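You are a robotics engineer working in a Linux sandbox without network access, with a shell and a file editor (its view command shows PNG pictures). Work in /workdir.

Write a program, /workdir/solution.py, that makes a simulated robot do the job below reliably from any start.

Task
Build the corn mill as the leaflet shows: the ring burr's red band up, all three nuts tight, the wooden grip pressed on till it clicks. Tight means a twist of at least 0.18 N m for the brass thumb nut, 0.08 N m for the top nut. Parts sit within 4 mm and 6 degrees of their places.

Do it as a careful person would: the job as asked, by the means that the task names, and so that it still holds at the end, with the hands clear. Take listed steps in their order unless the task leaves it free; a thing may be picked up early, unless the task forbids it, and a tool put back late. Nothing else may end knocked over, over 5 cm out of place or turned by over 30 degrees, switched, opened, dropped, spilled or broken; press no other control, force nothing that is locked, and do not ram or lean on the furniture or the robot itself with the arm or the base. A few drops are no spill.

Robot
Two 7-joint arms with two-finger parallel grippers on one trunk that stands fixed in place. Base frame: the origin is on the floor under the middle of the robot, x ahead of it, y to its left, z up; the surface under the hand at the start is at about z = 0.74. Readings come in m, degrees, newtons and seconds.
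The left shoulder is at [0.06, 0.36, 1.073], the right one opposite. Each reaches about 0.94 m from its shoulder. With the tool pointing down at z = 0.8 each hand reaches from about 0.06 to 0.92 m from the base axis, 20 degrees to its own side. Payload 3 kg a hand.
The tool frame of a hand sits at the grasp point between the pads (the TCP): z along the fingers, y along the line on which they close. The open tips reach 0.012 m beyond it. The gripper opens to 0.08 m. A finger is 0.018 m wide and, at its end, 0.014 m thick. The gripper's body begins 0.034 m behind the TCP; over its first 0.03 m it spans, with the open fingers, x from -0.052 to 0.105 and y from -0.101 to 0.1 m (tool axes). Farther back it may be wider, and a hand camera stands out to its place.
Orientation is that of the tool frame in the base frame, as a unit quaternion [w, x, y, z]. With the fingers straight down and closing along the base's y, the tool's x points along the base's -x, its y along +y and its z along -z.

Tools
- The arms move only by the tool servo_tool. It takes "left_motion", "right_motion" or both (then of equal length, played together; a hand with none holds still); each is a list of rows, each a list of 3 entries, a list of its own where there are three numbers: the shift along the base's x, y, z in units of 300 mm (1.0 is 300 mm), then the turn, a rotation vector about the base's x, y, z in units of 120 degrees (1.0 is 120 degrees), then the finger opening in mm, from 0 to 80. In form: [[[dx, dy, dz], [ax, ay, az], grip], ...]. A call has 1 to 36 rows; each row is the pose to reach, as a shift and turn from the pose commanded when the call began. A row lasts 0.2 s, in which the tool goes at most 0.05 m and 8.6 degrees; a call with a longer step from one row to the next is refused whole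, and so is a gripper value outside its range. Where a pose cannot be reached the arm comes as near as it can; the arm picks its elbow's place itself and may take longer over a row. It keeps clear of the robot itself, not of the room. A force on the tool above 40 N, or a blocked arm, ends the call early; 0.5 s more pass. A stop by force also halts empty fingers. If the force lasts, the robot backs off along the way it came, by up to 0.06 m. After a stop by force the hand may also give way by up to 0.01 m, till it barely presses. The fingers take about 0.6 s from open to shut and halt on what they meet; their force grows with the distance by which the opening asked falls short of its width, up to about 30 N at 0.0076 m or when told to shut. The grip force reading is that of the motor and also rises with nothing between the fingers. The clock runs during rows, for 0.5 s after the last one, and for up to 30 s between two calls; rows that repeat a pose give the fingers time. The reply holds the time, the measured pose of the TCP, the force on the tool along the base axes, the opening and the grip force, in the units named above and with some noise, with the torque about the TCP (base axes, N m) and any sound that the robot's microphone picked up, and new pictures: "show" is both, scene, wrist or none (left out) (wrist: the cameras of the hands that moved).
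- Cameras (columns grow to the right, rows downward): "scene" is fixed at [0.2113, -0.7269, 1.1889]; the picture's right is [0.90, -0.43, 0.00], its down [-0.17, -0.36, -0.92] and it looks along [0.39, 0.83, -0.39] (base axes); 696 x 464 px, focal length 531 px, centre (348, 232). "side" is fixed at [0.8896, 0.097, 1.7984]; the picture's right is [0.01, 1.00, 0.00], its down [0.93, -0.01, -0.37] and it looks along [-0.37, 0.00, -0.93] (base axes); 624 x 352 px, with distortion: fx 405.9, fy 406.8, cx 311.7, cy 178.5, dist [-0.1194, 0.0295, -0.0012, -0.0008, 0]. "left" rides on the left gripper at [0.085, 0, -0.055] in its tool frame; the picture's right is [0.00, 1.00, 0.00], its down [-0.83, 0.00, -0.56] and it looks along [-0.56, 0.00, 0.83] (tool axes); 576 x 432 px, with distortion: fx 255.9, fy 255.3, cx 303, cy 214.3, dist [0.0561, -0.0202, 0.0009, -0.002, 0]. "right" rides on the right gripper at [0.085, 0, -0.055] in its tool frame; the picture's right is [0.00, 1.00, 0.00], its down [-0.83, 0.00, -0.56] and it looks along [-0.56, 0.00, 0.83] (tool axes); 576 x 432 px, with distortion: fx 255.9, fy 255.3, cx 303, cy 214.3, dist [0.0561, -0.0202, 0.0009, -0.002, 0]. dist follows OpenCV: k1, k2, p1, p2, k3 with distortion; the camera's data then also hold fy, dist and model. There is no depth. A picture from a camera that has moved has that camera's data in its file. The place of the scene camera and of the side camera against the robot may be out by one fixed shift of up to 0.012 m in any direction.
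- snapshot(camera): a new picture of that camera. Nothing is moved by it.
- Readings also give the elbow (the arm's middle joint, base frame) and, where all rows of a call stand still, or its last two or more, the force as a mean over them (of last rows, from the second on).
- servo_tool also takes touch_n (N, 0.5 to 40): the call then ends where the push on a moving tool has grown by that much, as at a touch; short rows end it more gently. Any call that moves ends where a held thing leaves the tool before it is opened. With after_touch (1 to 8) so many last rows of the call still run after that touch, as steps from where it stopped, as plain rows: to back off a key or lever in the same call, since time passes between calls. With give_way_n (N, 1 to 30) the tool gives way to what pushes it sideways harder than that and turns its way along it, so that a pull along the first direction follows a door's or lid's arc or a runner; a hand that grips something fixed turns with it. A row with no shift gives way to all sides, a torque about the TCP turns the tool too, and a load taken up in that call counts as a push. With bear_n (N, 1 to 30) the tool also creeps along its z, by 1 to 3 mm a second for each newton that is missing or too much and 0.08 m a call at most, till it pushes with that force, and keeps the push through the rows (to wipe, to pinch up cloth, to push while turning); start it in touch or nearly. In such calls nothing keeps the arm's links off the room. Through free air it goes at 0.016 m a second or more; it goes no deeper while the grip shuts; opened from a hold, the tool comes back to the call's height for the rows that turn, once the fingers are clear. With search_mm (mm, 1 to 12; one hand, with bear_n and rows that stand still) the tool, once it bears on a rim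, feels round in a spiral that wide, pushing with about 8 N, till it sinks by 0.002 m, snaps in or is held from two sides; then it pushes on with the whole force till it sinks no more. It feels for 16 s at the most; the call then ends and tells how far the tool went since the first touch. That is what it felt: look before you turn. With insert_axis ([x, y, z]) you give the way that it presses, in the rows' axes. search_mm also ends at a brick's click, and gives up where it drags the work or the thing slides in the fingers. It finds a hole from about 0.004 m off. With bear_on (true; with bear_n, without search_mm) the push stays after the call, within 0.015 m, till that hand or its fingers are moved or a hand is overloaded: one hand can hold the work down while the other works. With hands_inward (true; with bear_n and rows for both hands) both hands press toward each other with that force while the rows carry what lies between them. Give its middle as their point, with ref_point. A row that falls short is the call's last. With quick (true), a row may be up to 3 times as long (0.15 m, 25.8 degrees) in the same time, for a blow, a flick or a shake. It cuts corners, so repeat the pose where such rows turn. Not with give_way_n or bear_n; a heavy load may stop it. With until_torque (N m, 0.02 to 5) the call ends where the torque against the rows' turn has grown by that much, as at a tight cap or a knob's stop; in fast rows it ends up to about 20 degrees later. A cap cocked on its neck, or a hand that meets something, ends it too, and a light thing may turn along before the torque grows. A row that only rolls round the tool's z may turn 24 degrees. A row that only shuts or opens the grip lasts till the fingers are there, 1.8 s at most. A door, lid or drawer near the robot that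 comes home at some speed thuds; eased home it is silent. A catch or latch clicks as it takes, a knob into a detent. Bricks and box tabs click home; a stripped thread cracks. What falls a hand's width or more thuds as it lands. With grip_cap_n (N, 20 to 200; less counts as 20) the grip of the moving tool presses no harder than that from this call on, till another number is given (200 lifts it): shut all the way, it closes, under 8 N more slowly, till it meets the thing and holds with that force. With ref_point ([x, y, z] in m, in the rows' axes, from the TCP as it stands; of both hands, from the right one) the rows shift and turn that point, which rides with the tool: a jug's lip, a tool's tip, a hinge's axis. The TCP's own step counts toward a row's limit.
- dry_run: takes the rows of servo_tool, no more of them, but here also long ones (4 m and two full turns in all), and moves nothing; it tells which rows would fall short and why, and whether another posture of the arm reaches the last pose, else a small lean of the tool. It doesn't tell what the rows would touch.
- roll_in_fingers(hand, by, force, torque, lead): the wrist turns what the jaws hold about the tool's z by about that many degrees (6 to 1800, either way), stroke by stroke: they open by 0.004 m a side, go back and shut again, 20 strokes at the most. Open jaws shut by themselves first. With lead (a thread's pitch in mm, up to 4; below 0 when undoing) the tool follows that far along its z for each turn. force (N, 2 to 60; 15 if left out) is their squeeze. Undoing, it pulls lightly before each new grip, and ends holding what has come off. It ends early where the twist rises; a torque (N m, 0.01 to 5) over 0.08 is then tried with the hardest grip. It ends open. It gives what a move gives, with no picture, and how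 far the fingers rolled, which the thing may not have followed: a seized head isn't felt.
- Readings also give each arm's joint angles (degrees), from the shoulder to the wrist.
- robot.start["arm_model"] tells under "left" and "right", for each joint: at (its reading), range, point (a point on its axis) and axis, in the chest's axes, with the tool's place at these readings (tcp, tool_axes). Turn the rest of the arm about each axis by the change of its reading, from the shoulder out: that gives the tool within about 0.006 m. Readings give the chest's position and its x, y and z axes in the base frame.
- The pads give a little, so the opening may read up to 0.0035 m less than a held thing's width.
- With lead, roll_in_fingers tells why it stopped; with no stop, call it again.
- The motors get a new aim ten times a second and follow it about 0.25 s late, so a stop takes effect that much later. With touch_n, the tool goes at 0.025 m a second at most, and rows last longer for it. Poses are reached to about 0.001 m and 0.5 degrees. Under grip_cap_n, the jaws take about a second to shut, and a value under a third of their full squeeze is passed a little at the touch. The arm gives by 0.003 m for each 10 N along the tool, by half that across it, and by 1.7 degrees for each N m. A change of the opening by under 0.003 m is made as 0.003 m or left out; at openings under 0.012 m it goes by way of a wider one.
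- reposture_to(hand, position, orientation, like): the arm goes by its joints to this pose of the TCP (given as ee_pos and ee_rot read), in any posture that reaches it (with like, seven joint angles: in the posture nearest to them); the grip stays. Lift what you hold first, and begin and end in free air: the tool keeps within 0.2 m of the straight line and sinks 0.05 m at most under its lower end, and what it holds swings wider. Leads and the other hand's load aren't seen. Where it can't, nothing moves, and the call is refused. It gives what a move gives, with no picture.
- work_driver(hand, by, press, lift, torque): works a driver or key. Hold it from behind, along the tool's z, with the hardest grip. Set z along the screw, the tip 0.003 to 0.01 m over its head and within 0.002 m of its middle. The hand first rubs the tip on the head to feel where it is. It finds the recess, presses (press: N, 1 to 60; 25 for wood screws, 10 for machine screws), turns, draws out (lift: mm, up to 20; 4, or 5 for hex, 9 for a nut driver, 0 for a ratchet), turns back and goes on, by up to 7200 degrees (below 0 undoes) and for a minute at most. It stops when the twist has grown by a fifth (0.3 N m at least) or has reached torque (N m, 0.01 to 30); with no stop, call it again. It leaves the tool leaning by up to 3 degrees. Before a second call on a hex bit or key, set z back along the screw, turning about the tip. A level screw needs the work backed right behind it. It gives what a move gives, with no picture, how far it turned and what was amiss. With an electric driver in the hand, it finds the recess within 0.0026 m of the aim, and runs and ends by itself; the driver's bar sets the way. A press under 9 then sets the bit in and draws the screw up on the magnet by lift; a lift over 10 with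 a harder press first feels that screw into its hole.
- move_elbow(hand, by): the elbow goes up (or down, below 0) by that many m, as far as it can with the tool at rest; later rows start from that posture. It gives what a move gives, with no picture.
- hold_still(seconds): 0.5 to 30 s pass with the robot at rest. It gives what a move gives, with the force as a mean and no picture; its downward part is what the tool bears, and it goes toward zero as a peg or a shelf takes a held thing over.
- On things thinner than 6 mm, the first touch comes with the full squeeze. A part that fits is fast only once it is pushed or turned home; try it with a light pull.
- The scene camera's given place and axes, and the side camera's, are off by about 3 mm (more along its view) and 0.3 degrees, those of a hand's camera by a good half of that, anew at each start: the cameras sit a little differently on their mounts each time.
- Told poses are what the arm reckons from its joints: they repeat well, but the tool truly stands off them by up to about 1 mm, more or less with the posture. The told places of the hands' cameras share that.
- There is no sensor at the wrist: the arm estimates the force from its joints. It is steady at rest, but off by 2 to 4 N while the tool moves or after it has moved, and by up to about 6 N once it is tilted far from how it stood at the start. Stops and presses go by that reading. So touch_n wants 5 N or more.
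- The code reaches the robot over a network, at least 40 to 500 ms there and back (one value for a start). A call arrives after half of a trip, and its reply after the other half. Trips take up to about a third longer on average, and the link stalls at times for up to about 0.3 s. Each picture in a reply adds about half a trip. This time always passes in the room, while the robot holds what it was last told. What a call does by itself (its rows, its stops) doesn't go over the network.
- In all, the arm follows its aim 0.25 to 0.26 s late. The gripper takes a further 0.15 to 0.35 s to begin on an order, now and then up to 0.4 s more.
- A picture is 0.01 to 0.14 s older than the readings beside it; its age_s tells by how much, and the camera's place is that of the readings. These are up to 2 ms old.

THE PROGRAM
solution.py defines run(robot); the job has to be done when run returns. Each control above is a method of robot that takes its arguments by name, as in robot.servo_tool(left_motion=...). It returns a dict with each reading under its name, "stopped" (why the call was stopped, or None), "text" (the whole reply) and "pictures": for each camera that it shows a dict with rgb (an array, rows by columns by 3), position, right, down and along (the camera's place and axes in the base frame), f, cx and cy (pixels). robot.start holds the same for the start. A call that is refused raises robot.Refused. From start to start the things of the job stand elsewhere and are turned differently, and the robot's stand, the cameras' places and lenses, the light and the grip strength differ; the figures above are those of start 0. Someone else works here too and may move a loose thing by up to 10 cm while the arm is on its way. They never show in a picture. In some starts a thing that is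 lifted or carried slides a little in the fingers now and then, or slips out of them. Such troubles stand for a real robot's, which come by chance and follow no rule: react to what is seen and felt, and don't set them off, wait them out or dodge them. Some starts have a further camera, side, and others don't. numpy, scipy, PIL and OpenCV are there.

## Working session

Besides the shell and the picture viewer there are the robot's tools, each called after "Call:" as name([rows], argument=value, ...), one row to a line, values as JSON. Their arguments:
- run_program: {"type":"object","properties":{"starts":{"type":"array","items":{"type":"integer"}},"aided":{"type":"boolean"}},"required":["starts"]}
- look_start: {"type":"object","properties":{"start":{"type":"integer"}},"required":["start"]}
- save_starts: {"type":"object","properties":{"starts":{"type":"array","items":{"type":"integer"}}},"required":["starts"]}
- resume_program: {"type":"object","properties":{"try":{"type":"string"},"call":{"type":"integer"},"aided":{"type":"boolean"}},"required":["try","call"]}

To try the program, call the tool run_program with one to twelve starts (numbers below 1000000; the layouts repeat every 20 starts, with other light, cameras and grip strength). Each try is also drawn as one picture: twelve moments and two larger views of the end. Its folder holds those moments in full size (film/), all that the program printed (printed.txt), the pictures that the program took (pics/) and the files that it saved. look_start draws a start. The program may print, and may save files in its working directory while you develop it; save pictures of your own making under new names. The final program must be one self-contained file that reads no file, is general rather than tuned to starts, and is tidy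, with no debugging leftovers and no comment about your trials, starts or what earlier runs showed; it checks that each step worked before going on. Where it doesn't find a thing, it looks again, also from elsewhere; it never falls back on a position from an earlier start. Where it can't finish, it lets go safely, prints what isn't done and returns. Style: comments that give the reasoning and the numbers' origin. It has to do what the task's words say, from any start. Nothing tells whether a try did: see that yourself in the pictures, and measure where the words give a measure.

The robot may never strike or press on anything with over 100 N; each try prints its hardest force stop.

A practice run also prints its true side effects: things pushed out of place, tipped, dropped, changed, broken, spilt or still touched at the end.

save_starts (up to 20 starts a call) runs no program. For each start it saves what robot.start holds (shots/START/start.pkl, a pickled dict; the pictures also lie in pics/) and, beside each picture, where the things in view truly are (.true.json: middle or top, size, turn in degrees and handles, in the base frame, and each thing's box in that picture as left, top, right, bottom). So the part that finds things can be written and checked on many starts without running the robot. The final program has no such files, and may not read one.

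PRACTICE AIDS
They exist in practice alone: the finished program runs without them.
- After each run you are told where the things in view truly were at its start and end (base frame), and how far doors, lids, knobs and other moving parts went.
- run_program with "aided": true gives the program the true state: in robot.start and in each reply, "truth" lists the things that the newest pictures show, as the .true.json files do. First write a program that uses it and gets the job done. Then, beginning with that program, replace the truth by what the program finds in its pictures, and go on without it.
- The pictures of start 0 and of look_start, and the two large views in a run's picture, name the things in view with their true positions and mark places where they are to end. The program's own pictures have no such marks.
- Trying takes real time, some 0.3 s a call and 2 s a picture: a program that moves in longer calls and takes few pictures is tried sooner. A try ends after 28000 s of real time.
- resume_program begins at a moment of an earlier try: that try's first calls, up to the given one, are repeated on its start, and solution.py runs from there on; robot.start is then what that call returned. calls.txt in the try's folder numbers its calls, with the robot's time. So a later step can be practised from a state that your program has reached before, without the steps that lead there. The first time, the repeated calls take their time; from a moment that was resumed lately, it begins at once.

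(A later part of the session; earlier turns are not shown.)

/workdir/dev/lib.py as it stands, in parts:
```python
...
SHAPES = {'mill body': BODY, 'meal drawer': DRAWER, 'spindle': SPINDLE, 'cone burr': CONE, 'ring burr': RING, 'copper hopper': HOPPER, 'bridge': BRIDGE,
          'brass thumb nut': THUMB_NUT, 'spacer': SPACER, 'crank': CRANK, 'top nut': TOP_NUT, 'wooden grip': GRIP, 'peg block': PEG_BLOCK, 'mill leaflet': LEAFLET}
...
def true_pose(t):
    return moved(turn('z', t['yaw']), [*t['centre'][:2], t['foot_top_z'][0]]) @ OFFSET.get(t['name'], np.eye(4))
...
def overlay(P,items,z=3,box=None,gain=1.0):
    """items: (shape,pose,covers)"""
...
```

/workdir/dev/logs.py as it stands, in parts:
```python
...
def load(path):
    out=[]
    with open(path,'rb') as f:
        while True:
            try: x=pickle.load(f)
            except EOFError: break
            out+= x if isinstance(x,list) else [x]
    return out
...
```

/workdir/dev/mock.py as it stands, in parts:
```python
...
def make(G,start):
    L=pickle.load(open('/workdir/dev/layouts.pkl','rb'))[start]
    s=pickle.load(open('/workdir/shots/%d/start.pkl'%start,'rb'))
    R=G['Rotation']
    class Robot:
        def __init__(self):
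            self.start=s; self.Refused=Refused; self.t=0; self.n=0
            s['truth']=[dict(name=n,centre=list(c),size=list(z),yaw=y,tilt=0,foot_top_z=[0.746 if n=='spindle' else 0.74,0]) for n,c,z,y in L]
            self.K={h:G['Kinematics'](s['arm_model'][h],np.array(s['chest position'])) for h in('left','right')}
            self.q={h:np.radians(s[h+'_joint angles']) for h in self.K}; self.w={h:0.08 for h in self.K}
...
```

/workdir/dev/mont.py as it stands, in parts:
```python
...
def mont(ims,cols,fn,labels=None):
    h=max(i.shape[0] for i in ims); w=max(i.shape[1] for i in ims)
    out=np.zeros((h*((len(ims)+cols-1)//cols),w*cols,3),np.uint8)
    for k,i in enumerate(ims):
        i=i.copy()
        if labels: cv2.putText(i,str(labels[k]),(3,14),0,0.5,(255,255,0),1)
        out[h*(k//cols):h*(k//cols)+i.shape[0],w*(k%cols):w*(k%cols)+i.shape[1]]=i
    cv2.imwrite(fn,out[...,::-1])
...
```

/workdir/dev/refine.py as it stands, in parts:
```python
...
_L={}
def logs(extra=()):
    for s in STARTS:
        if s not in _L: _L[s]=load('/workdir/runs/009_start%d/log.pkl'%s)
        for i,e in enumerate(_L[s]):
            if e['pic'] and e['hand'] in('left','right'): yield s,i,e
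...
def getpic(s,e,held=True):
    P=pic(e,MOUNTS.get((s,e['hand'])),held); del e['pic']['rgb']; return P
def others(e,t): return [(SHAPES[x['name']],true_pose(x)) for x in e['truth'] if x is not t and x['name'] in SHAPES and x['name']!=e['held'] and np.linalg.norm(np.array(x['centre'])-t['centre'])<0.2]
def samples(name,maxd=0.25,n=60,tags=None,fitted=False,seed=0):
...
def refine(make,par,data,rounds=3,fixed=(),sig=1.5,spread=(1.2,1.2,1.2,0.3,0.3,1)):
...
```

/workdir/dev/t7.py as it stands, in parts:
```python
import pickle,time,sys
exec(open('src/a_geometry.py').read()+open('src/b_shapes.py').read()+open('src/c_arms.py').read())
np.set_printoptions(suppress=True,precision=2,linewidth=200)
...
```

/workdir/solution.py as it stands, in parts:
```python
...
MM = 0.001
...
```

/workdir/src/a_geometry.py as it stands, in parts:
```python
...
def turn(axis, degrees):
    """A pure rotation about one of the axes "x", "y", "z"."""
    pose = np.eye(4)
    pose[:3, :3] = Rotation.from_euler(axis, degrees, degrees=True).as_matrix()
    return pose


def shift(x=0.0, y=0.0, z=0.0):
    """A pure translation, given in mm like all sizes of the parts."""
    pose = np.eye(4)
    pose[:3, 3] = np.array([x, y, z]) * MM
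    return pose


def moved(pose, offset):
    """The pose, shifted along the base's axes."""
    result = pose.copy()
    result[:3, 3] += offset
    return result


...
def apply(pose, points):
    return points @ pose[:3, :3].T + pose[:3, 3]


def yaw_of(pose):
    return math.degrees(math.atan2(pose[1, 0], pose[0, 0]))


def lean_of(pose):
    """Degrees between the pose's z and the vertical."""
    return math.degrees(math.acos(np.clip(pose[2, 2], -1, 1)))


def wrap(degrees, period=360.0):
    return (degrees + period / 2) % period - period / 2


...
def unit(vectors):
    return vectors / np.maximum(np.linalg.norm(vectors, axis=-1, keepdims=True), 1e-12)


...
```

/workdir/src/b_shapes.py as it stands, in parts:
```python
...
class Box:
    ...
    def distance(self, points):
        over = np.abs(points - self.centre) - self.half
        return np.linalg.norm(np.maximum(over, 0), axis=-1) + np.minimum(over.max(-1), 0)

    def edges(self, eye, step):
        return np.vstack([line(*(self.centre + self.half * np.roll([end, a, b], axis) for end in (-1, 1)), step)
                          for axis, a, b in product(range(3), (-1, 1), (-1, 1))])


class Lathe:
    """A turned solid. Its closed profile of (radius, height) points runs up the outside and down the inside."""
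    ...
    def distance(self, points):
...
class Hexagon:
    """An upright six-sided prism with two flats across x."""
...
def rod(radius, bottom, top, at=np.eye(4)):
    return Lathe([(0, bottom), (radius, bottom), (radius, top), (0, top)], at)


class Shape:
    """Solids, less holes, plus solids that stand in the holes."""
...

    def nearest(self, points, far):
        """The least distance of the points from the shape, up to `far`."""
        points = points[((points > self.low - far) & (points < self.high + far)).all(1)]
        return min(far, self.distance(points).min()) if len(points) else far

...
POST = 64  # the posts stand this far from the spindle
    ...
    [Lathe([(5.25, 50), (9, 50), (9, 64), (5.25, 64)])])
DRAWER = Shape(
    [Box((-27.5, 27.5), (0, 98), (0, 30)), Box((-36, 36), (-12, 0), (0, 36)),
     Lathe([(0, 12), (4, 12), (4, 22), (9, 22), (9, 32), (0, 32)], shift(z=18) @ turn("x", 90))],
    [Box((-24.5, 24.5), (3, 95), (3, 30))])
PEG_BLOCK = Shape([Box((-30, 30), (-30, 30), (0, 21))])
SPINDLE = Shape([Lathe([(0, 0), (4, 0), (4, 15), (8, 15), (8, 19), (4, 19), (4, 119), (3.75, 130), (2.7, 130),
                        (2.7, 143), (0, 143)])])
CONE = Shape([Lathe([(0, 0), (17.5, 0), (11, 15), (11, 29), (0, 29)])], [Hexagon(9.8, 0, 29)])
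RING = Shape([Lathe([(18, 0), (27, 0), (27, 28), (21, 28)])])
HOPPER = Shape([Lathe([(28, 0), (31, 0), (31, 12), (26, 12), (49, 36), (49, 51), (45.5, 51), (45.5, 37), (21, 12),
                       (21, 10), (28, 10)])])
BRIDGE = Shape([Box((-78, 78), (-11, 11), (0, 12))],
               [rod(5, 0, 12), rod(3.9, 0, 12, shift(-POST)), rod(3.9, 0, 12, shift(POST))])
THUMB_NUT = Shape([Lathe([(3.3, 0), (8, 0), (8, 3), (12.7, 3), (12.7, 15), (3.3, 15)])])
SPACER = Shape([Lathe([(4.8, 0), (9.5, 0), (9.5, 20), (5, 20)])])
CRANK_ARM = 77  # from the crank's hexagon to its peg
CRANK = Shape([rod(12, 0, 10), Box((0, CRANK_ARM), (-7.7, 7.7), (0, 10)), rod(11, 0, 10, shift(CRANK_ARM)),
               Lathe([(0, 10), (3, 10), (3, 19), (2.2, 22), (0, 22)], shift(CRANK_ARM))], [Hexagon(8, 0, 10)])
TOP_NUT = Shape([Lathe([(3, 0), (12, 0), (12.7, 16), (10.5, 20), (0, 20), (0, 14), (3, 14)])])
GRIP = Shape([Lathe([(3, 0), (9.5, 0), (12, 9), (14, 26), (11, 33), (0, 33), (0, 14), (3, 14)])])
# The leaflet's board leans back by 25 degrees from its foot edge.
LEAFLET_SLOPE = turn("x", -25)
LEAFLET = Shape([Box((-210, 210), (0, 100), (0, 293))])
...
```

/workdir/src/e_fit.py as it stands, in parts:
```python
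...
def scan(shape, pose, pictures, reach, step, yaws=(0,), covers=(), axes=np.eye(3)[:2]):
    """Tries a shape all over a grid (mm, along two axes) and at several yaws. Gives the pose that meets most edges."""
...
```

View /workdir/v/o.png

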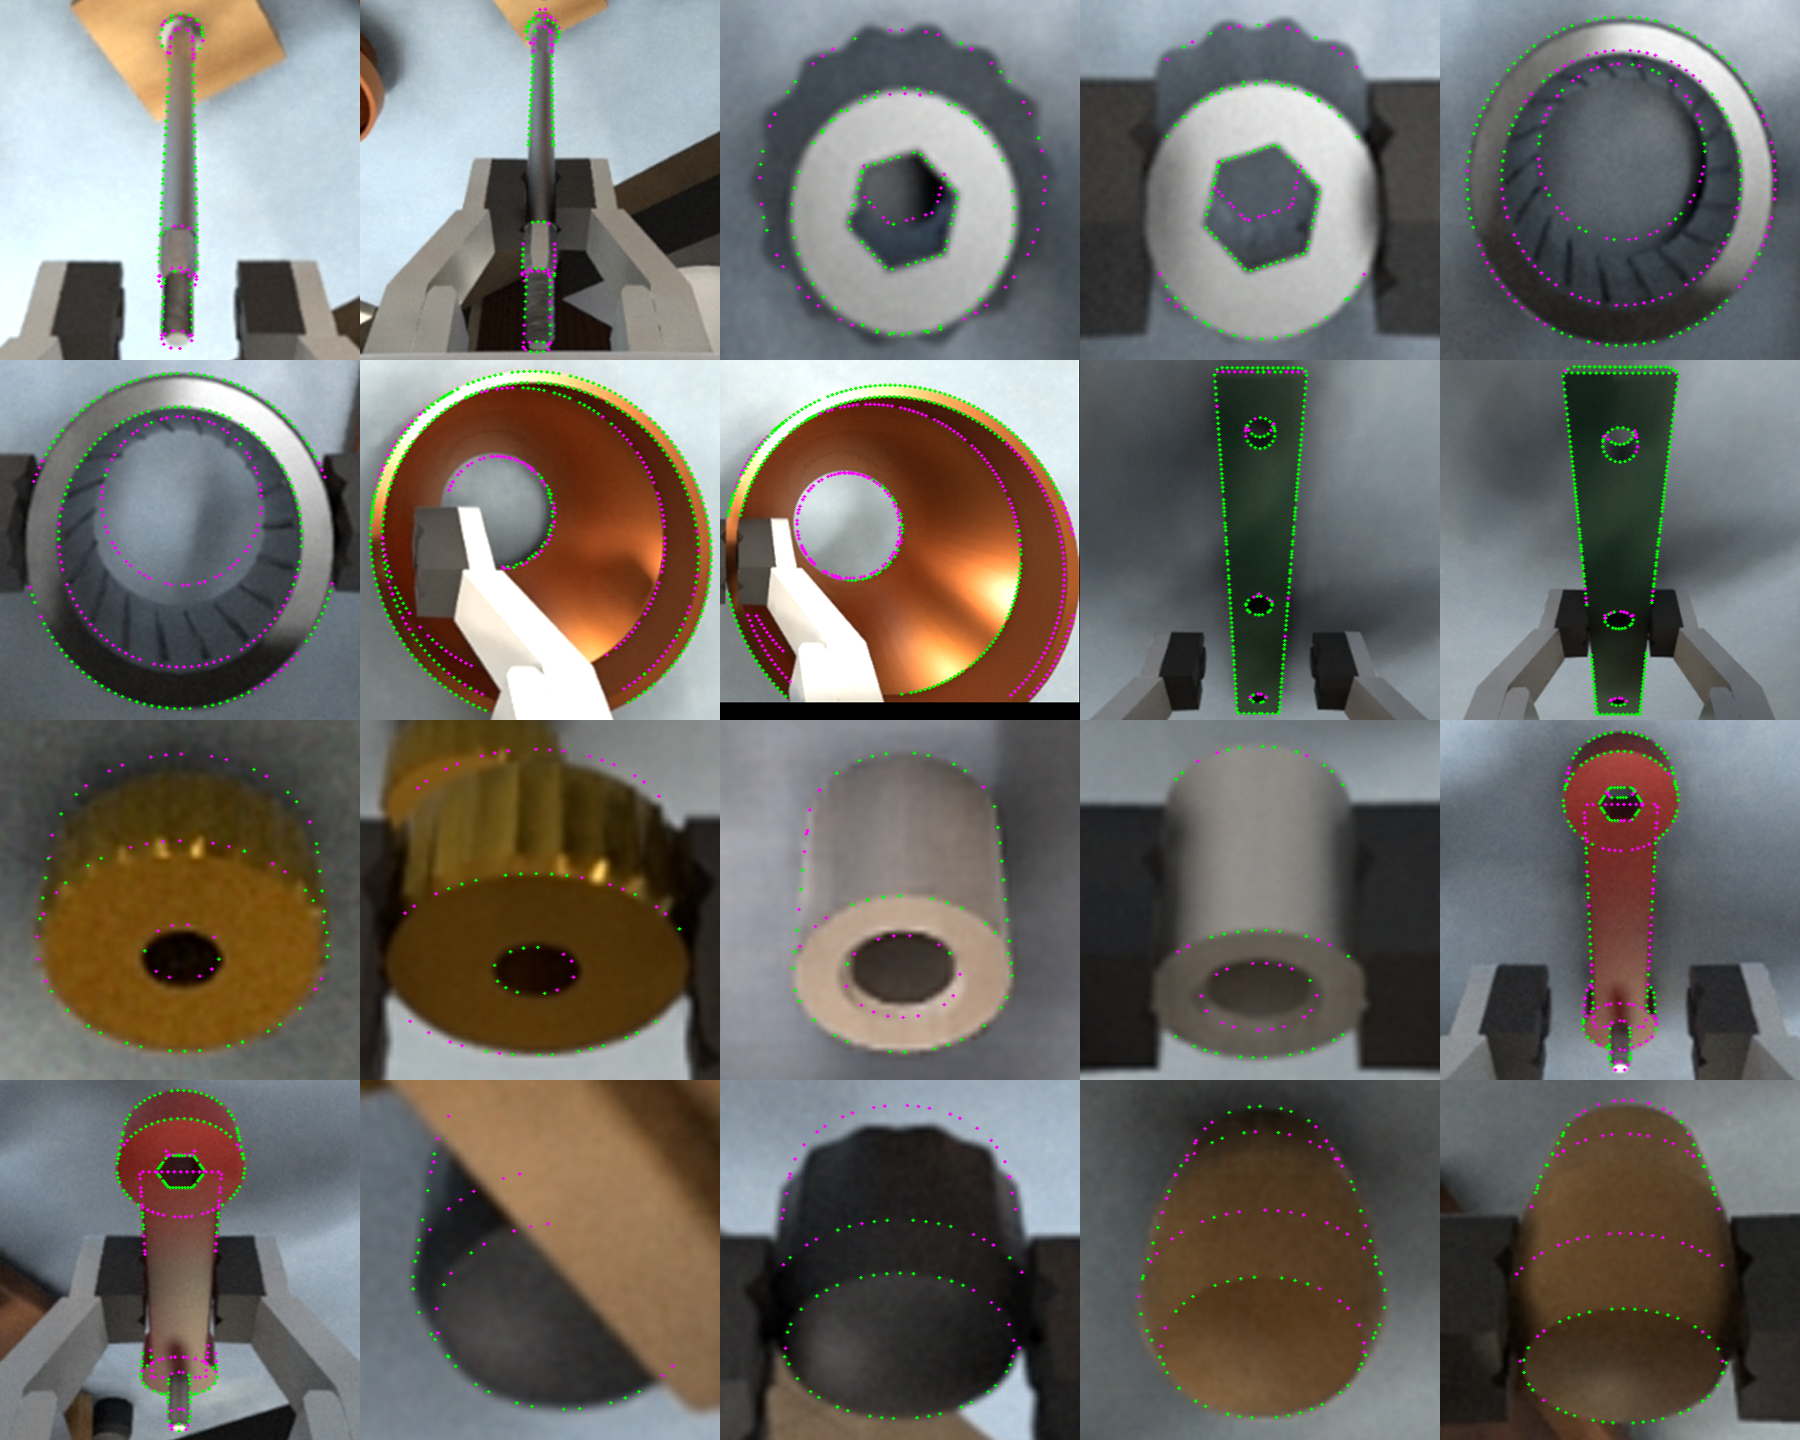

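```bash
cd /workdir && python3 - <<'E'
s=open('src/b_shapes.py').read()
a=s.index('    def edges(self, eye, step):\n        found = np.vstack([s.edges'); b=s.index('    def nearest(')
s=s[:a]+'''    def seams(self, eye, step):
        found = np.vstack([s.edges(eye, step) for s in self.solids + self.holes + self.inserts])
        return found[np.abs(self.distance(found[:, :3])) < 0.4 * MM]

    def edges(self, eye, step):
        """The seams that show in a picture: where the surface bends by some 20 degrees, or the sight grazes it."""
        found = self.seams(eye, step)
        points, tangents = found[:, :3], found[:, 3:]
        side = unit(np.cross(tangents, eye - points))
        depth = np.cross(side, tangents)
        here, *around = self.distance(points + 0.5 * MM * np.array([0 * side, side, -side, depth, -depth]))
        rises = (np.array(around) - here) / (0.5 * MM)
        return found[(np.abs(rises.sum(0)) > 0.4) | (rises[2:].min(0) > -0.1)]

    @cached_property
    def outline(self):
        """Points on the seams. Two shapes that collide have such points of one inside the other."""
        points = np.vstack([self.seams(eye, 6 * MM)[:, :3] for eye in np.eye(3)])
        return np.unique(points.round(4), axis=0)

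'''+s[b:]
open('src/b_shapes.py','w').write(s)
E
cat > /tmp/parts.py <<'E'
import sys; sys.path.insert(0,'dev')
from refine import *
M={}
M['spindle']=(lambda r,cr,c0,c1,h0,hr,h1,tr,top:Shape([Lathe([(0, 0), (r, 0), (r, c0), (cr, c0), (cr, c1), (r, c1), (r, h0), (hr, h1), (tr, h1),(tr, top), (0, top)])]),dict(r=4,cr=8,c0=15,c1=19,h0=119,hr=3.75,h1=130,tr=2.7,top=143),('top',))
M['cone burr']=(lambda R,z1,r,af,top,z0:Shape([Lathe([(0, 0), (R, 0),(R,z0), (r, z1), (r, top), (0, top)])], [Hexagon(af, 0, top)]),dict(R=17.5,z0=2,z1=15,r=11,af=9.8,top=29),('top',))
M['ring burr']=(lambda R,r0,r1,top,z0,r2:Shape([Lathe([(r2, 0), (R, 0), (R, top), (r1, top),(r0,z0)])]),dict(R=27,r0=18,r1=21,top=28,z0=4,r2=21),('top','r2'))
M['copper hopper']=(lambda a,b,c,R,z1,top,r,z2,h,z3:Shape([Lathe([(28, 0), (a, 0), (a, b), (c, b), (R, z1), (R, top), (r, top), (r, z2), (h, z3),(h, 10), (28, 10)])]),dict(a=31,b=12,c=26,R=49,z1=36,top=51,r=45.5,z2=37,h=21,z3=12),('top',))
M['bridge']=(lambda L,w,r,p,top:Shape([Box((-L, L), (-w, w), (0, top))],[rod(r, 0, top), rod(p, 0, top, shift(-POST)), rod(p, 0, top, shift(POST))]),dict(L=78,w=11,r=5,p=3.9,top=12),())
M['brass thumb nut']=(lambda h,b,z0,R,top,Rt:Shape([Lathe([(h, 0), (b, 0), (b, z0), (R, z0), (Rt, top), (h, top)])]),dict(h=3.3,b=8,z0=4.5,R=12.5,Rt=12.5,top=15),())
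M['spacer']=(lambda h,R,top:Shape([Lathe([(h, 0), (R, 0), (R, top), (h, top)])]),dict(h=4.8,R=9.5,top=20),())
M['crank']=(lambda R,w,r,L,pr,pt,af,t,z0:Shape([rod(R, 0, t), Box((0, L), (-w, w), (z0, t)), rod(r, z0, t, shift(L)),rod(pr,t,pt,shift(L))], [Hexagon(af, 0, t)]),dict(R=12,w=7.7,r=11,L=77,pr=2.8,pt=22,af=8,t=10,z0=0),())
M['top nut']=(lambda b,z0,R,z1,r,top,R1:Shape([Lathe([(3, 0),(b,0),(b,z0), (R, z0), (R1, z1), (r, top), (0, top), (0, 14), (3, 14)])]),dict(b=8,z0=3,R=12.3,R1=12.5,z1=16,r=10.5,top=20),())
M['wooden grip']=(lambda a,b,c,d,r,top:Shape([Lathe([(3, 0), (a, 0), (b, 7),(c,17), (d, 27), (r, top), (0, top), (0, 14), (3, 14)])]),dict(a=9.5,b=11.5,c=13.3,d=13.5,r=11,top=33),())
M['meal drawer']=(lambda w,L,h,W,t,H,k,k0,k1,kz,iw,i0,i1,fl:Shape([Box((-w, w), (0, L), (0, h)), Box((-W, W), (-t, 0), (0, H)),Lathe([(0, t), (4, t), (4, k0), (k, k0), (k, k1), (0, k1)], shift(z=kz) @ turn("x", 90))],[Box((-iw, iw), (i0, i1), (fl, h))]),dict(w=27.5,L=98,h=30,W=36,t=12,H=36,k=9,k0=22,k1=32,kz=18,iw=24,i0=3,i1=94,fl=3),())
M['peg block']=(lambda w,h,r:Shape([Box((-w, w), (-w, w), (0, h))],[rod(r,6,h)]),dict(w=30,h=21,r=4.5),())
if __name__=='__main__':
  for name in sys.argv[1:]:
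    name=[k for k in M if name in k][0]; make,par,fixed=M[name]
    d=samples(name,0.2,22,('near','hover','lifted','over')); d=[x for x in d]+[x for x in samples(name,0.22,999,('near','lifted','over')) if name in x[2]['parts']][:24]
    if name=='peg block': d=samples(name,0.3,30)
    print(name,len(d)); par,poses=refine(make,par,d,3,fixed,spread=(.8,.8,.6,.2,.2,1))
    pickle.dump((par,[(s,i,t,held,poses[s,i,id(t)]) for s,i,e,t,held in d if (s,i,id(t)) in poses]),open('/tmp/fit_%s.pkl'%name,'wb'))
E
export OMP_NUM_THREADS=1 OPENBLAS_NUM_THREADS=1; (python3 /tmp/parts.py spindle cone ring hopper bridge thumb > /tmp/p1.txt 2>&1 &  python3 /tmp/parts.py spacer crank top grip drawer peg > /tmp/p2.txt 2>&1; wait); cat /tmp/p1.txt /tmp/p2.txt
```

```text
spindle 46
n 45 support 0.556 r=4.06 cr=8.04 c0=16.03 c1=18.24 h0=119.10 hr=3.76 h1=130.12 tr=2.81
n 45 support 0.583 r=4.06 cr=8.10 c0=16.76 c1=17.84 h0=119.09 hr=3.77 h1=130.13 tr=2.84
n 45 support 0.577 r=4.06(0.02) cr=8.13(0.05) c0=17.06(0.28) c1=17.72(0.27) h0=119.04(1.47) hr=3.81(0.07) h1=130.15(0.10) tr=2.85(0.03)
cone burr 46
n 46 support 0.593 R=17.56 z0=1.97 z1=15.35 r=11.05 af=9.99
n 46 support 0.602 R=17.60 z0=1.96 z1=15.29 r=11.05 af=9.97
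n 46 support 0.603 R=17.61(0.06) z0=1.99(0.44) z1=15.13(1.32) r=11.05(0.02) af=9.98(0.05)
ring burr 46
n 46 support 0.561 R=26.93 r0=17.70 r1=20.89 z0=6.13
n 46 support 0.575 R=26.94 r0=17.48 r1=20.90 z0=7.91
n 46 support 0.585 R=26.96(0.03) r0=17.39(0.07) r1=20.90(0.02) z0=8.77(0.41)
copper hopper 46
n 46 support 0.640 a=31.58 b=12.00 c=26.00 R=49.18 z1=35.90 r=45.86 z2=36.18 h=21.29 z3=10.43
n 46 support 0.699 a=31.72 b=12.00 c=26.00 R=49.10 z1=36.00 r=45.79 z2=35.72 h=21.40 z3=9.60
n 46 support 0.723 a=31.76(0.24) b=12.00(1.50) c=26.00(1.50) R=49.11(0.04) z1=35.97(0.28) r=45.80(0.04) z2=35.72(0.03) h=21.46(0.03) z3=9.43(0.10)
bridge 46
n 46 support 0.777 L=78.08 w=10.99 r=4.68 p=3.92 top=12.12
n 46 support 0.786 L=78.08 w=10.99 r=4.73 p=3.92 top=12.06
n 46 support 0.788 L=78.08(0.03) w=10.99(0.02) r=4.73(0.05) p=3.92(0.02) top=12.07(0.09)
brass thumb nut 46
n 43 support 0.637 h=3.40 b=8.37 z0=4.21 R=12.55 Rt=12.20 top=14.67
n 43 support 0.728 h=3.41 b=8.33 z0=4.36 R=12.56 Rt=12.03 top=14.75
n 43 support 0.744 h=3.41(0.04) b=8.33(0.18) z0=4.40(0.19) R=12.58(0.08) Rt=12.01(0.04) top=14.76(0.14)
spacer 46
n 45 support 0.615 h=5.01 R=9.48 top=20.03
n 45 support 0.635 h=5.30 R=9.48 top=20.04
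n 45 support 0.672 h=5.44(0.06) R=9.48(0.04) top=20.05(0.08)
crank 42
n 41 support 0.677 R=12.01 w=7.82 r=10.92 L=77.89 pr=2.93 pt=21.61 af=7.73 t=9.91 z0=-0.04
n 41 support 0.708 R=11.99 w=7.82 r=10.91 L=77.83 pr=2.95 pt=21.32 af=7.75 t=9.95 z0=0.06
n 41 support 0.722 R=11.99(0.03) w=7.82(0.02) r=10.91(0.03) L=77.83(0.13) pr=2.96(0.03) pt=21.28(0.18) af=7.75(0.07) t=9.95(0.08) z0=0.04(0.16)
top nut 39
n 32 support 0.554 b=8.00 z0=0.54 R=12.64 R1=13.01 z1=13.21 r=10.98 top=17.38
n 23 support 0.602 b=8.00 z0=0.52 R=12.60 R1=13.03 z1=13.25 r=11.00 top=17.40
n 23 support 0.658 b=8.00(1.50) z0=0.54(0.28) R=12.61(0.09) R1=13.04(0.05) z1=13.25(0.24) r=10.99(0.05) top=17.40(0.21)
wooden grip 40
n 33 support 0.443 a=10.12 b=12.04 c=13.72 d=13.70 r=10.95 top=31.73
n 35 support 0.544 a=10.26 b=12.08 c=13.75 d=13.66 r=10.93 top=31.28
n 35 support 0.591 a=10.26(0.09) b=12.08(0.08) c=13.75(0.10) d=13.65(0.08) r=10.92(0.05) top=31.22(0.10)
meal drawer 46
n 46 support 0.511 w=27.60 L=97.94 h=30.25 W=35.70 t=11.83 H=36.23 k=9.53 k0=22.14 k1=32.03 kz=17.92 iw=23.87 i0=3.61 i1=93.99 fl=3.81
n 46 support 0.538 w=27.63 L=97.88 h=30.39 W=35.56 t=11.64 H=36.34 k=9.74 k0=21.99 k1=31.71 kz=18.25 iw=23.81 i0=3.87 i1=93.98 fl=4.13
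n 46 support 0.549 w=27.64(0.04) L=97.91(0.12) h=30.41(0.13) W=35.54(0.05) t=11.45(0.09) H=36.30(0.13) k=9.74(0.16) k0=21.77(0.50) k1=31.31(0.60) kz=18.61(0.56) iw=23.77(0.08) i0=4.04(0.26) i1=94.05(0.11) fl=4.28(0.33)
peg block 30
n 30 support 0.752 w=29.87 h=20.64 r=5.27
n 30 support 0.795 w=29.88 h=20.65 r=5.22
n 30 support 0.795 w=29.89(0.04) h=20.64(0.12) r=5.23(0.11)
```

```bash
cd /workdir && cat > /tmp/a.py <<'E'
import sys; sys.path.insert(0,'dev'); sys.path.insert(0,'/tmp')
from parts import *
import refine as rf
list(logs()); ims=[]
for name,n in (('top nut',5),('wooden grip',5),('spindle',2),('ring burr',2),('meal drawer',2),('spacer',2),('brass thumb nut',1),('crank',1)):
    par,fits=pickle.load(open('/tmp/fit_%s.pkl'%name,'rb')); sh=M[name][0](**par)
    for s,i,t,held,T in (fits[:n//2]+fits[-(n-n//2):]):
        e=rf._L[s][i]; t=[x for x in e['truth'] if x['centre']==t['centre']][0]
        ims.append(overlay(getpic(s,e,not held),[(sh,T,others(e,t))],340,gain=1.4))
mont(ims,5,'v/o.png')
E
export OMP_NUM_THREADS=1 OPENBLAS_NUM_THREADS=1; python3 /tmp/a.py
```

```text
(no output)
```

View /workdir/v/o.png

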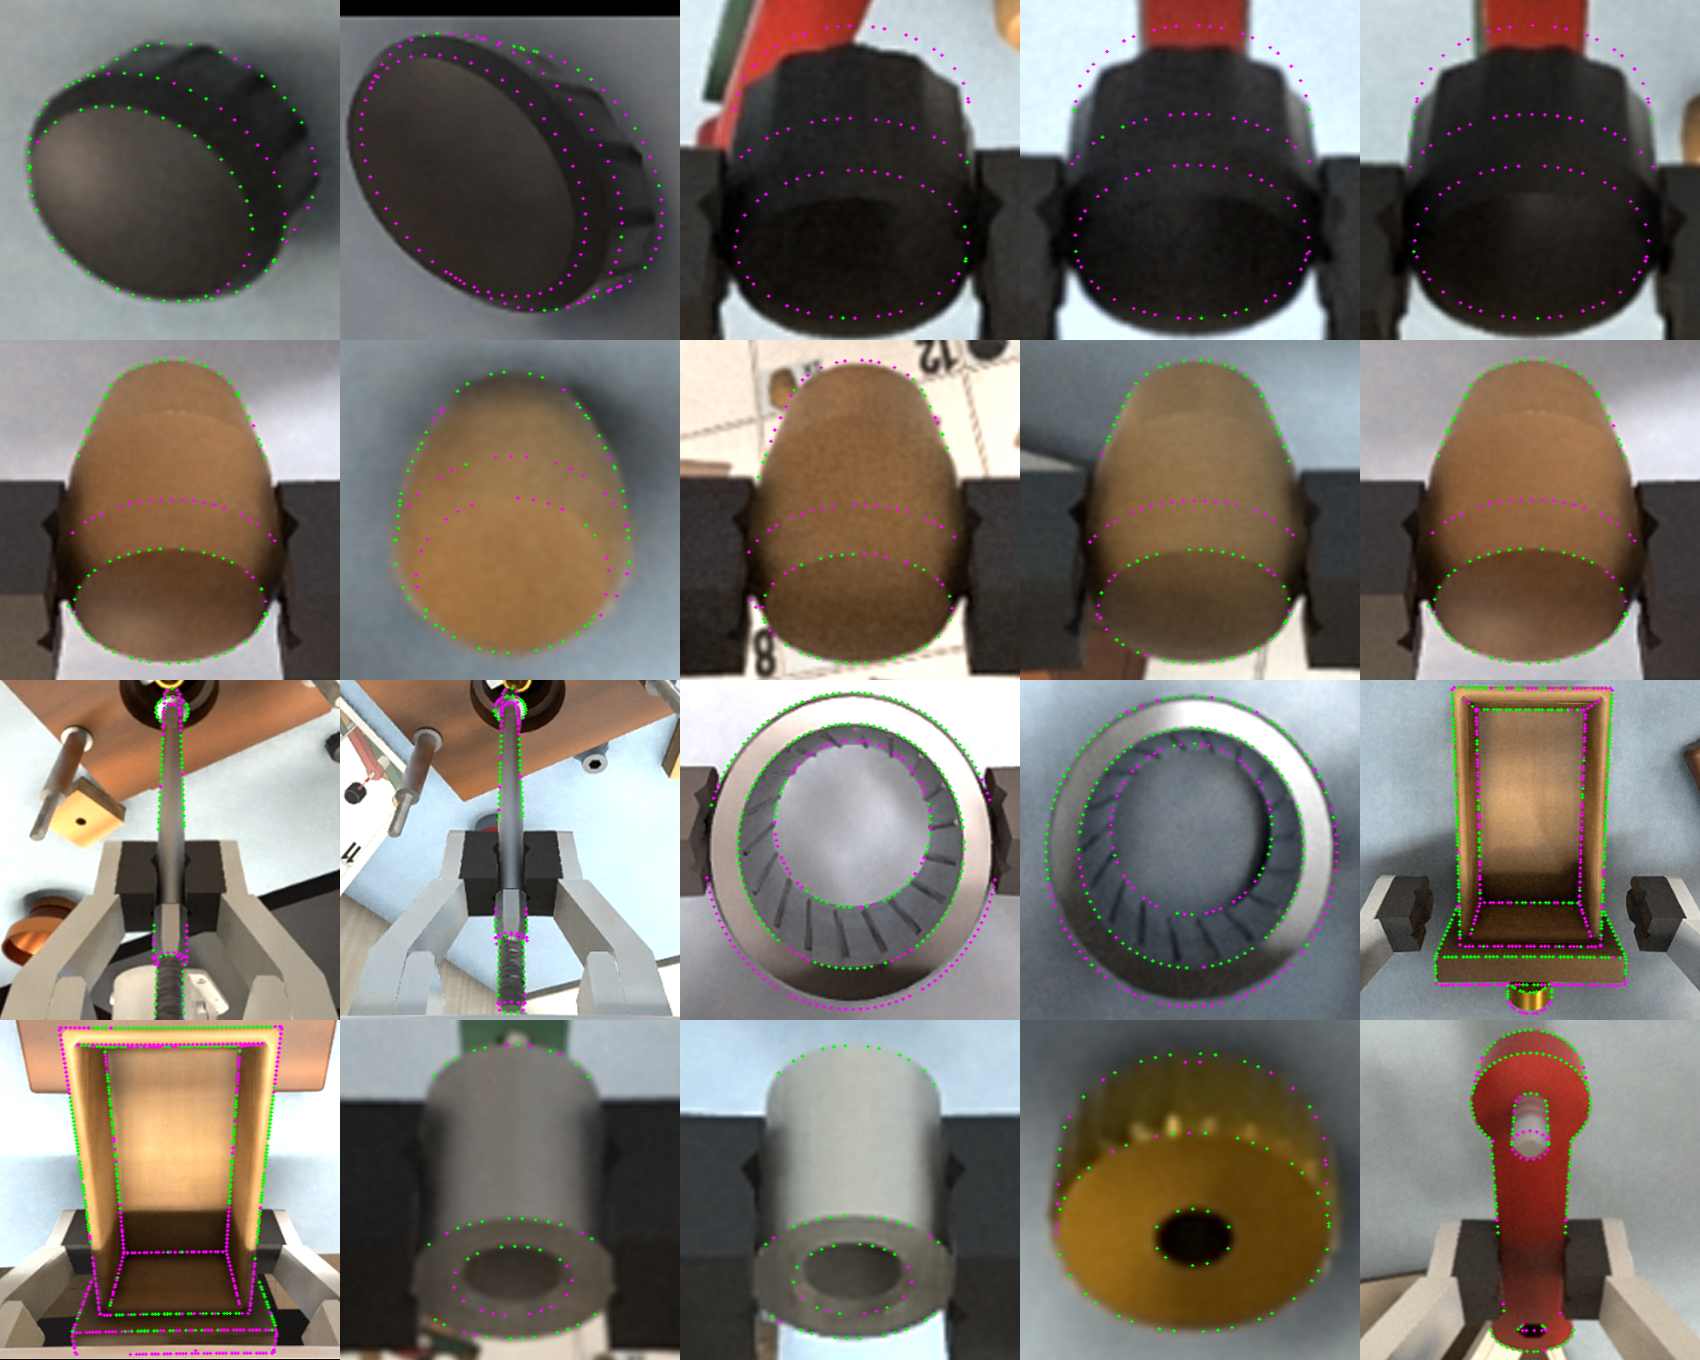

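```bash
cd /workdir && python3 - <<'E'
import pickle
L=pickle.load(open('dev/layouts.pkl','rb'))
print({n:(z,c[2]) for n,c,z,y in L[0]})
s=open('/tmp/parts.py').read()
s=s.replace("if __name__","""M['top nut']=(M['top nut'][0],dict(b=8,z0=3.1,R=12.6,R1=13,z1=15.9,r=11,top=20),('b',))
M['ring burr']=(lambda R,r0,r1,top,z0,r2,R1,z1:Shape([Lathe([(r2, 0), (R, 0),(R,z1), (R1, top), (r1, top),(r0,z0)])]),dict(R=27,r0=17.4,r1=20.9,top=28,z0=9,r2=21,R1=26.2,z1=27.2),('top','r2'))
M['spacer']=(lambda h,R,top,h1,z1:Shape([Lathe([(h, 0), (R, 0), (R, top), (h1, top),(h,z1)])]),dict(h=4.7,R=9.5,top=20,h1=5.45,z1=19.2),())
M['wooden grip']=(lambda a,b,c,d,r,top,e:Shape([Lathe([(3, 0), (a, 0), (b, 7),(c,16),(e,22), (d, 27.5), (r, top), (0, top), (0, 14), (3, 14)])]),dict(a=10.2,b=12.1,c=13.6,e=13.9,d=13.1,r=11,top=31.5),())
M['spindle']=(lambda r,cr,c1,h0,hr,h1,tr,top,c0:Shape([Lathe([(0, 0), (r, 0), (r, c0), (cr, c0), (cr, c1), (r, c1), (r, h0),(hr,h0+.5), (hr, h1), (tr, h1),(tr, top), (0, top)])]),dict(r=4,cr=8,c0=15,c1=18,h0=119,hr=3.6,h1=130,tr=2.85,top=143),('top','c0'))
if __name__""")
open('/tmp/parts.py','w').write(s)
E
export OMP_NUM_THREADS=1 OPENBLAS_NUM_THREADS=1; (python3 /tmp/parts.py ring spacer spindle > /tmp/p1.txt 2>&1 &  python3 /tmp/parts.py top grip > /tmp/p2.txt 2>&1; wait); cat /tmp/p1.txt /tmp/p2.txt
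```

```text
{'brass thumb nut': (array([0.026, 0.026, 0.015]), np.float64(0.747)), 'bridge': (array([0.156, 0.022, 0.012]), np.float64(0.746)), 'cone burr': (array([0.037, 0.037, 0.029]), np.float64(0.754)), 'copper hopper': (array([0.098, 0.098, 0.051]), np.float64(0.765)), 'crank': (array([0.1  , 0.024, 0.022]), np.float64(0.751)), 'meal drawer': (array([0.072, 0.13 , 0.036]), np.float64(0.758)), 'mill body': (array([0.176, 0.185, 0.161]), np.float64(0.82)), 'mill leaflet': (array([0.42 , 0.193, 0.265]), np.float64(0.873)), 'peg block': (array([0.06 , 0.06 , 0.021]), np.float64(0.75)), 'ring burr': (array([0.054, 0.054, 0.028]), np.float64(0.754)), 'spacer': (array([0.019, 0.019, 0.02 ]), np.float64(0.75)), 'spindle': (array([0.016, 0.016, 0.143]), np.float64(0.818)), 'top nut': (array([0.026, 0.026, 0.02 ]), np.float64(0.75)), 'wooden grip': (array([0.028, 0.028, 0.033]), np.float64(0.756))}
ring burr 46
n 46 support 0.650 R=27.25 r0=17.24 r1=20.92 z0=10.06 R1=26.01 z1=26.10
n 46 support 0.710 R=27.29 r0=17.07 r1=20.93 z0=11.08 R1=26.03 z1=25.82
n 46 support 0.724 R=27.32(0.03) r0=16.98(0.06) r1=20.94(0.02) z0=11.53(0.27) R1=26.04(0.02) z1=25.62(0.09)
spacer 46
n 45 support 0.698 h=4.50 R=9.48 top=20.07 h1=5.52 z1=19.02
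n 45 support 0.717 h=4.52 R=9.48 top=20.06 h1=5.53 z1=19.09
n 45 support 0.718 h=4.51(0.04) R=9.49(0.04) top=20.06(0.08) h1=5.54(0.05) z1=19.08(0.09)
spindle 46
n 45 support 0.541 r=4.05 cr=8.01 c1=17.51 h0=118.98 hr=3.74 h1=130.05 tr=2.87
n 45 support 0.548 r=4.05 cr=8.02 c1=17.29 h0=118.97 hr=3.89 h1=130.10 tr=2.87
n 45 support 0.554 r=4.05(0.03) cr=8.03(0.06) c1=17.20(0.27) h0=118.97(0.11) hr=3.97(0.04) h1=130.12(0.09) tr=2.87(0.03)
top nut 39
n 34 support 0.499 z0=0.83 R=12.78 R1=13.06 z1=13.39 r=11.09 top=17.66
n 29 support 0.591 z0=0.78 R=12.74 R1=13.02 z1=13.30 r=11.00 top=17.48
n 29 support 0.647 z0=0.87(0.25) R=12.73(0.08) R1=13.01(0.05) z1=13.39(0.21) r=10.99(0.05) top=17.54(0.19)
wooden grip 40
n 38 support 0.567 a=10.39 b=12.15 c=13.70 e=13.91 d=13.13 r=10.95 top=31.06
n 38 support 0.583 a=10.40 b=12.13 c=13.71 e=13.93 d=13.14 r=10.95 top=30.99
n 38 support 0.589 a=10.39(0.09) b=12.13(0.07) c=13.70(0.10) e=13.92(0.10) d=13.14(0.08) r=10.96(0.05) top=30.99(0.10)
```

```bash
cd /workdir && python3 - <<'E'
s=open('src/b_shapes.py').read()
a=s.index('DRAWER = Shape('); b=s.index("# The leaflet's board")
s=s[:a]+'''DRAWER = Shape(
    [Box((-27.6, 27.6), (0, 98), (0, 30.3)), Box((-35.6, 35.6), (-11.5, 0), (0, 36)),
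     Lathe([(0, 11.5), (4, 11.5), (4, 22), (9.7, 22), (9.7, 31.5), (0, 31.5)], shift(z=18.5) @ turn("x", 90))],
    [Box((-23.8, 23.8), (4, 94), (4, 30.3))])
PEG_BLOCK = Shape([Box((-30, 30), (-30, 30), (0, 20.7))])
SPINDLE = Shape([Lathe([(0, 0), (4, 0), (4, 15), (8, 15), (8, 17.5), (4, 17.5), (4, 130), (2.85, 130), (2.85, 143),
                        (0, 143)])])
CONE = Shape([Lathe([(0, 0), (17.6, 0), (17.6, 2), (11, 15), (11, 29), (0, 29)])], [Hexagon(10, 0, 29)])
RING = Shape([Lathe([(21, 0), (27.2, 0), (27.2, 26), (26, 28), (21, 28), (17, 11.5)])])
HOPPER = Shape([Lathe([(28, 0), (31.7, 0), (31.7, 12), (26, 12), (49, 36), (49, 51), (45.8, 51), (45.8, 35.7),
                       (21.5, 9.5), (28, 9.5)])])
BRIDGE = Shape([Box((-78, 78), (-11, 11), (0, 12))],
               [rod(4.75, 0, 12), rod(3.9, 0, 12, shift(-POST)), rod(3.9, 0, 12, shift(POST))])
THUMB_NUT = Shape([Lathe([(3.4, 0), (8.3, 0), (8.3, 4.5), (12.6, 4.5), (12, 14.8), (3.4, 14.8)])])
SPACER = Shape([Lathe([(4.5, 0), (9.5, 0), (9.5, 20), (5.5, 20), (4.5, 19)])])
CRANK_ARM = 78  # from the crank's hexagon to its peg
CRANK = Shape([rod(12, 0, 10), Box((0, CRANK_ARM), (-7.8, 7.8), (0, 10)), rod(11, 0, 10, shift(CRANK_ARM)),
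               rod(3, 10, 21.3, shift(CRANK_ARM))], [Hexagon(7.75, 0, 10)])
TOP_NUT = Shape([Lathe([(3, 0), (12.7, 0), (13, 13.3), (11, 17.5), (0, 20), (0, 14), (3, 14)])])
GRIP = Shape([Lathe([(3, 0), (10.4, 0), (12.1, 7), (13.7, 16), (13.9, 22), (13.1, 27.5), (11, 31), (0, 33), (0, 14),
                     (3, 14)])])
'''+s[b:]
open('src/b_shapes.py','w').write(s)
E
cat > /tmp/a.py <<'E'
import sys; sys.path.insert(0,'dev')
from refine import *
for name in [k for a in sys.argv[1:] for k in SHAPES if a in k][:len(sys.argv)]:
    sh=SHAPES[name]; out={}
    for s,i,e,t,held in samples(name,0.3,999,('hover','near','lifted','over')):
        if name not in e['parts']: continue
        P=getpic(s,e,not held); T0=true_pose(t); cov=others(e,t); tool=e['pose']
        if held:
            view=unit(apply(T0,sh.middle)-P.eye); ax=np.array([tool[:3,1],np.cross(view,tool[:3,1])])
            T=scan(sh,T0,[P],6,0.8,covers=cov,axes=ax); fr=moved(tool,0)
            f=fit(sh,T,[P],(3,1,3,1,3,1),cov,frame=tool,prior=T0)
        else:
            f=fit(sh,scan(sh,T0,[P],8,1.2,covers=cov),[P],(5,5,0,0,0,3 if name in('meal drawer','bridge','crank','cone burr') else 0),cov)
        if f.points<20: continue
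        d=(apply(f.pose,sh.middle)-apply(T0,sh.middle))/MM; Z=turn('z',yaw_of(tool))[:3,:3]
        out.setdefault('held' if held else e['tag'],[]).append(np.r_[Z.T@d,lean_of(f.pose),wrap(yaw_of(f.pose)-yaw_of(T0)),f.support,t['tilt']])
    for k,v in out.items():
        v=np.array(v); print('%-16s %-6s'%(name,k),len(v),'med',np.median(v,0)[:6],'sd',v.std(0)[:5],'minsup %.2f'%v[:,5].min())
E
export OMP_NUM_THREADS=1 OPENBLAS_NUM_THREADS=1; (python3 /tmp/a.py spindle cone ring hopper bridge thumb > /tmp/p1.txt 2>&1 &  python3 /tmp/a.py spacer crank top grip drawer > /tmp/p2.txt 2>&1; wait); cat /tmp/p1.txt /tmp/p2.txt
```

```text
spindle          held   20 med [-0.17 -0.2   0.53  0.38  0.    0.57] sd [0.49 0.44 0.65 0.21 0.01] minsup 0.45
spindle          near   10 med [ 0.73 -0.16  0.    0.    0.    0.61] sd [0.91 0.44 0.   0.   0.  ] minsup 0.53
spindle          hover  10 med [ 0.65 -0.31  0.    0.    0.    0.62] sd [1.02 0.63 0.   0.   0.  ] minsup 0.51
cone burr        held   20 med [-0.39  0.08  0.42  0.8  -0.    0.63] sd [0.71 0.38 0.73 0.56 0.02] minsup 0.45
cone burr        hover  10 med [-0.23  0.05  0.    0.   -0.    0.7 ] sd [0.53 0.31 0.   0.   0.05] minsup 0.65
cone burr        near   10 med [-0.08  0.02  0.    0.   -0.02  0.61] sd [0.45 0.4  0.   0.   0.09] minsup 0.56
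ring burr        held   20 med [0.02 0.11 0.4  0.9  0.   0.75] sd [0.57 0.48 0.82 0.38 0.01] minsup 0.69
ring burr        hover  10 med [-0.11 -0.11  0.    0.    0.    0.66] sd [0.56 0.4  0.   0.   0.  ] minsup 0.59
ring burr        near   10 med [-0.04  0.12  0.    0.    0.    0.67] sd [0.7  0.46 0.   0.   0.  ] minsup 0.60
copper hopper    near   10 med [-0.28  0.09  0.    0.    0.    0.78] sd [0.65 0.84 0.   0.   0.  ] minsup 0.48
copper hopper    hover  11 med [-0.15  0.07  0.    0.    0.    0.81] sd [0.44 0.73 0.   0.   0.  ] minsup 0.56
copper hopper    held   20 med [-0.16 -0.14  1.18  0.86 -0.02  0.71] sd [0.72 0.93 1.08 0.35 0.1 ] minsup 0.39
bridge           hover  9 med [0.31 0.06 0.   0.   0.15 0.74] sd [0.72 0.39 0.   0.   0.34] minsup 0.70
bridge           held   16 med [ 0.03 -0.13  0.24  0.2   0.09  0.81] sd [0.5  0.45 0.4  0.09 0.29] minsup 0.67
bridge           near   9 med [ 0.33 -0.33  0.    0.    0.15  0.73] sd [1.12 0.49 0.   0.   0.34] minsup 0.69
bridge           lifted 1 med [ 0.76 -0.53  0.    0.    0.95  0.8 ] sd [0. 0. 0. 0. 0.] minsup 0.80
brass thumb nut  near   13 med [-0.39 -0.13  0.    0.    0.    0.69] sd [0.58 0.74 0.   0.   0.  ] minsup 0.58
brass thumb nut  hover  14 med [-0.01 -0.02  0.    0.    0.    0.78] sd [1.48 0.58 0.   0.   0.  ] minsup 0.52
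brass thumb nut  held   16 med [ 0.22 -0.13  0.19  0.44 -0.    0.81] sd [0.68 0.54 0.58 0.19 0.01] minsup 0.69
brass thumb nut  lifted 3 med [-0.11 -0.52  0.    0.    0.    0.81] sd [0.81 1.04 0.   0.   0.  ] minsup 0.62
brass thumb nut  over   2 med [ 0.04 -0.12  0.    0.    0.    0.81] sd [0.92 1.43 0.   0.   0.  ] minsup 0.79
spacer           near   8 med [ 0.08 -0.13  0.    0.    0.    0.68] sd [0.8  0.63 0.   0.   0.  ] minsup 0.65
spacer           held   16 med [0.18 0.01 0.06 0.42 0.   0.75] sd [0.64 0.44 0.54 0.18 0.  ] minsup 0.64
spacer           hover  8 med [ 0.24 -0.11  0.    0.    0.    0.72] sd [0.63 0.61 0.   0.   0.  ] minsup 0.69
crank            held   12 med [-0.49 -0.16 -0.23  0.42  0.04  0.7 ] sd [0.94 0.46 0.52 0.23 0.2 ] minsup 0.63
crank            near   7 med [ 0.66 -0.26  0.    0.    0.14  0.74] sd [1.02 0.68 0.   0.   0.19] minsup 0.72
crank            hover  7 med [ 0.86 -0.17  0.    0.    0.06  0.76] sd [1.   0.77 0.   0.   0.2 ] minsup 0.74
crank            lifted 1 med [ 0.62 -0.44  0.    0.   -0.05  0.66] sd [0. 0. 0. 0. 0.] minsup 0.66
top nut          near   6 med [-0.45 -0.41  0.    0.    0.    0.61] sd [1.3 0.7 0.  0.  0. ] minsup 0.59
top nut          hover  6 med [ 0.18 -0.45  0.    0.    0.    0.65] sd [1.19 0.65 0.   0.   0.  ] minsup 0.60
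top nut          held   10 med [-1.31  0.28 -0.48  0.35  0.    0.65] sd [0.62 0.5  0.9  0.2  0.  ] minsup 0.57
top nut          lifted 1 med [-0.18 -0.87  0.    0.    0.    0.74] sd [0. 0. 0. 0. 0.] minsup 0.74
wooden grip      hover  6 med [ 0.2  -0.01  0.    0.    0.    0.55] sd [1.4  0.83 0.   0.   0.  ] minsup 0.44
wooden grip      near   6 med [0.31 0.   0.   0.   0.   0.52] sd [1.46 0.66 0.   0.   0.  ] minsup 0.46
wooden grip      held   12 med [-0.08 -0.25 -0.2   0.47  0.    0.65] sd [1.19 0.42 0.81 0.3  0.01] minsup 0.55
meal drawer      near   10 med [ 0.31 -0.35  0.    0.    0.19  0.55] sd [0.73 0.61 0.   0.   0.4 ] minsup 0.51
meal drawer      held   20 med [0.15 0.01 0.12 0.51 0.04 0.53] sd [0.69 0.57 0.5  0.31 0.31] minsup 0.43
meal drawer      hover  13 med [ 0.32 -0.18  0.    0.    0.14  0.58] sd [1.75 0.53 0.   0.   0.44] minsup 0.38
```

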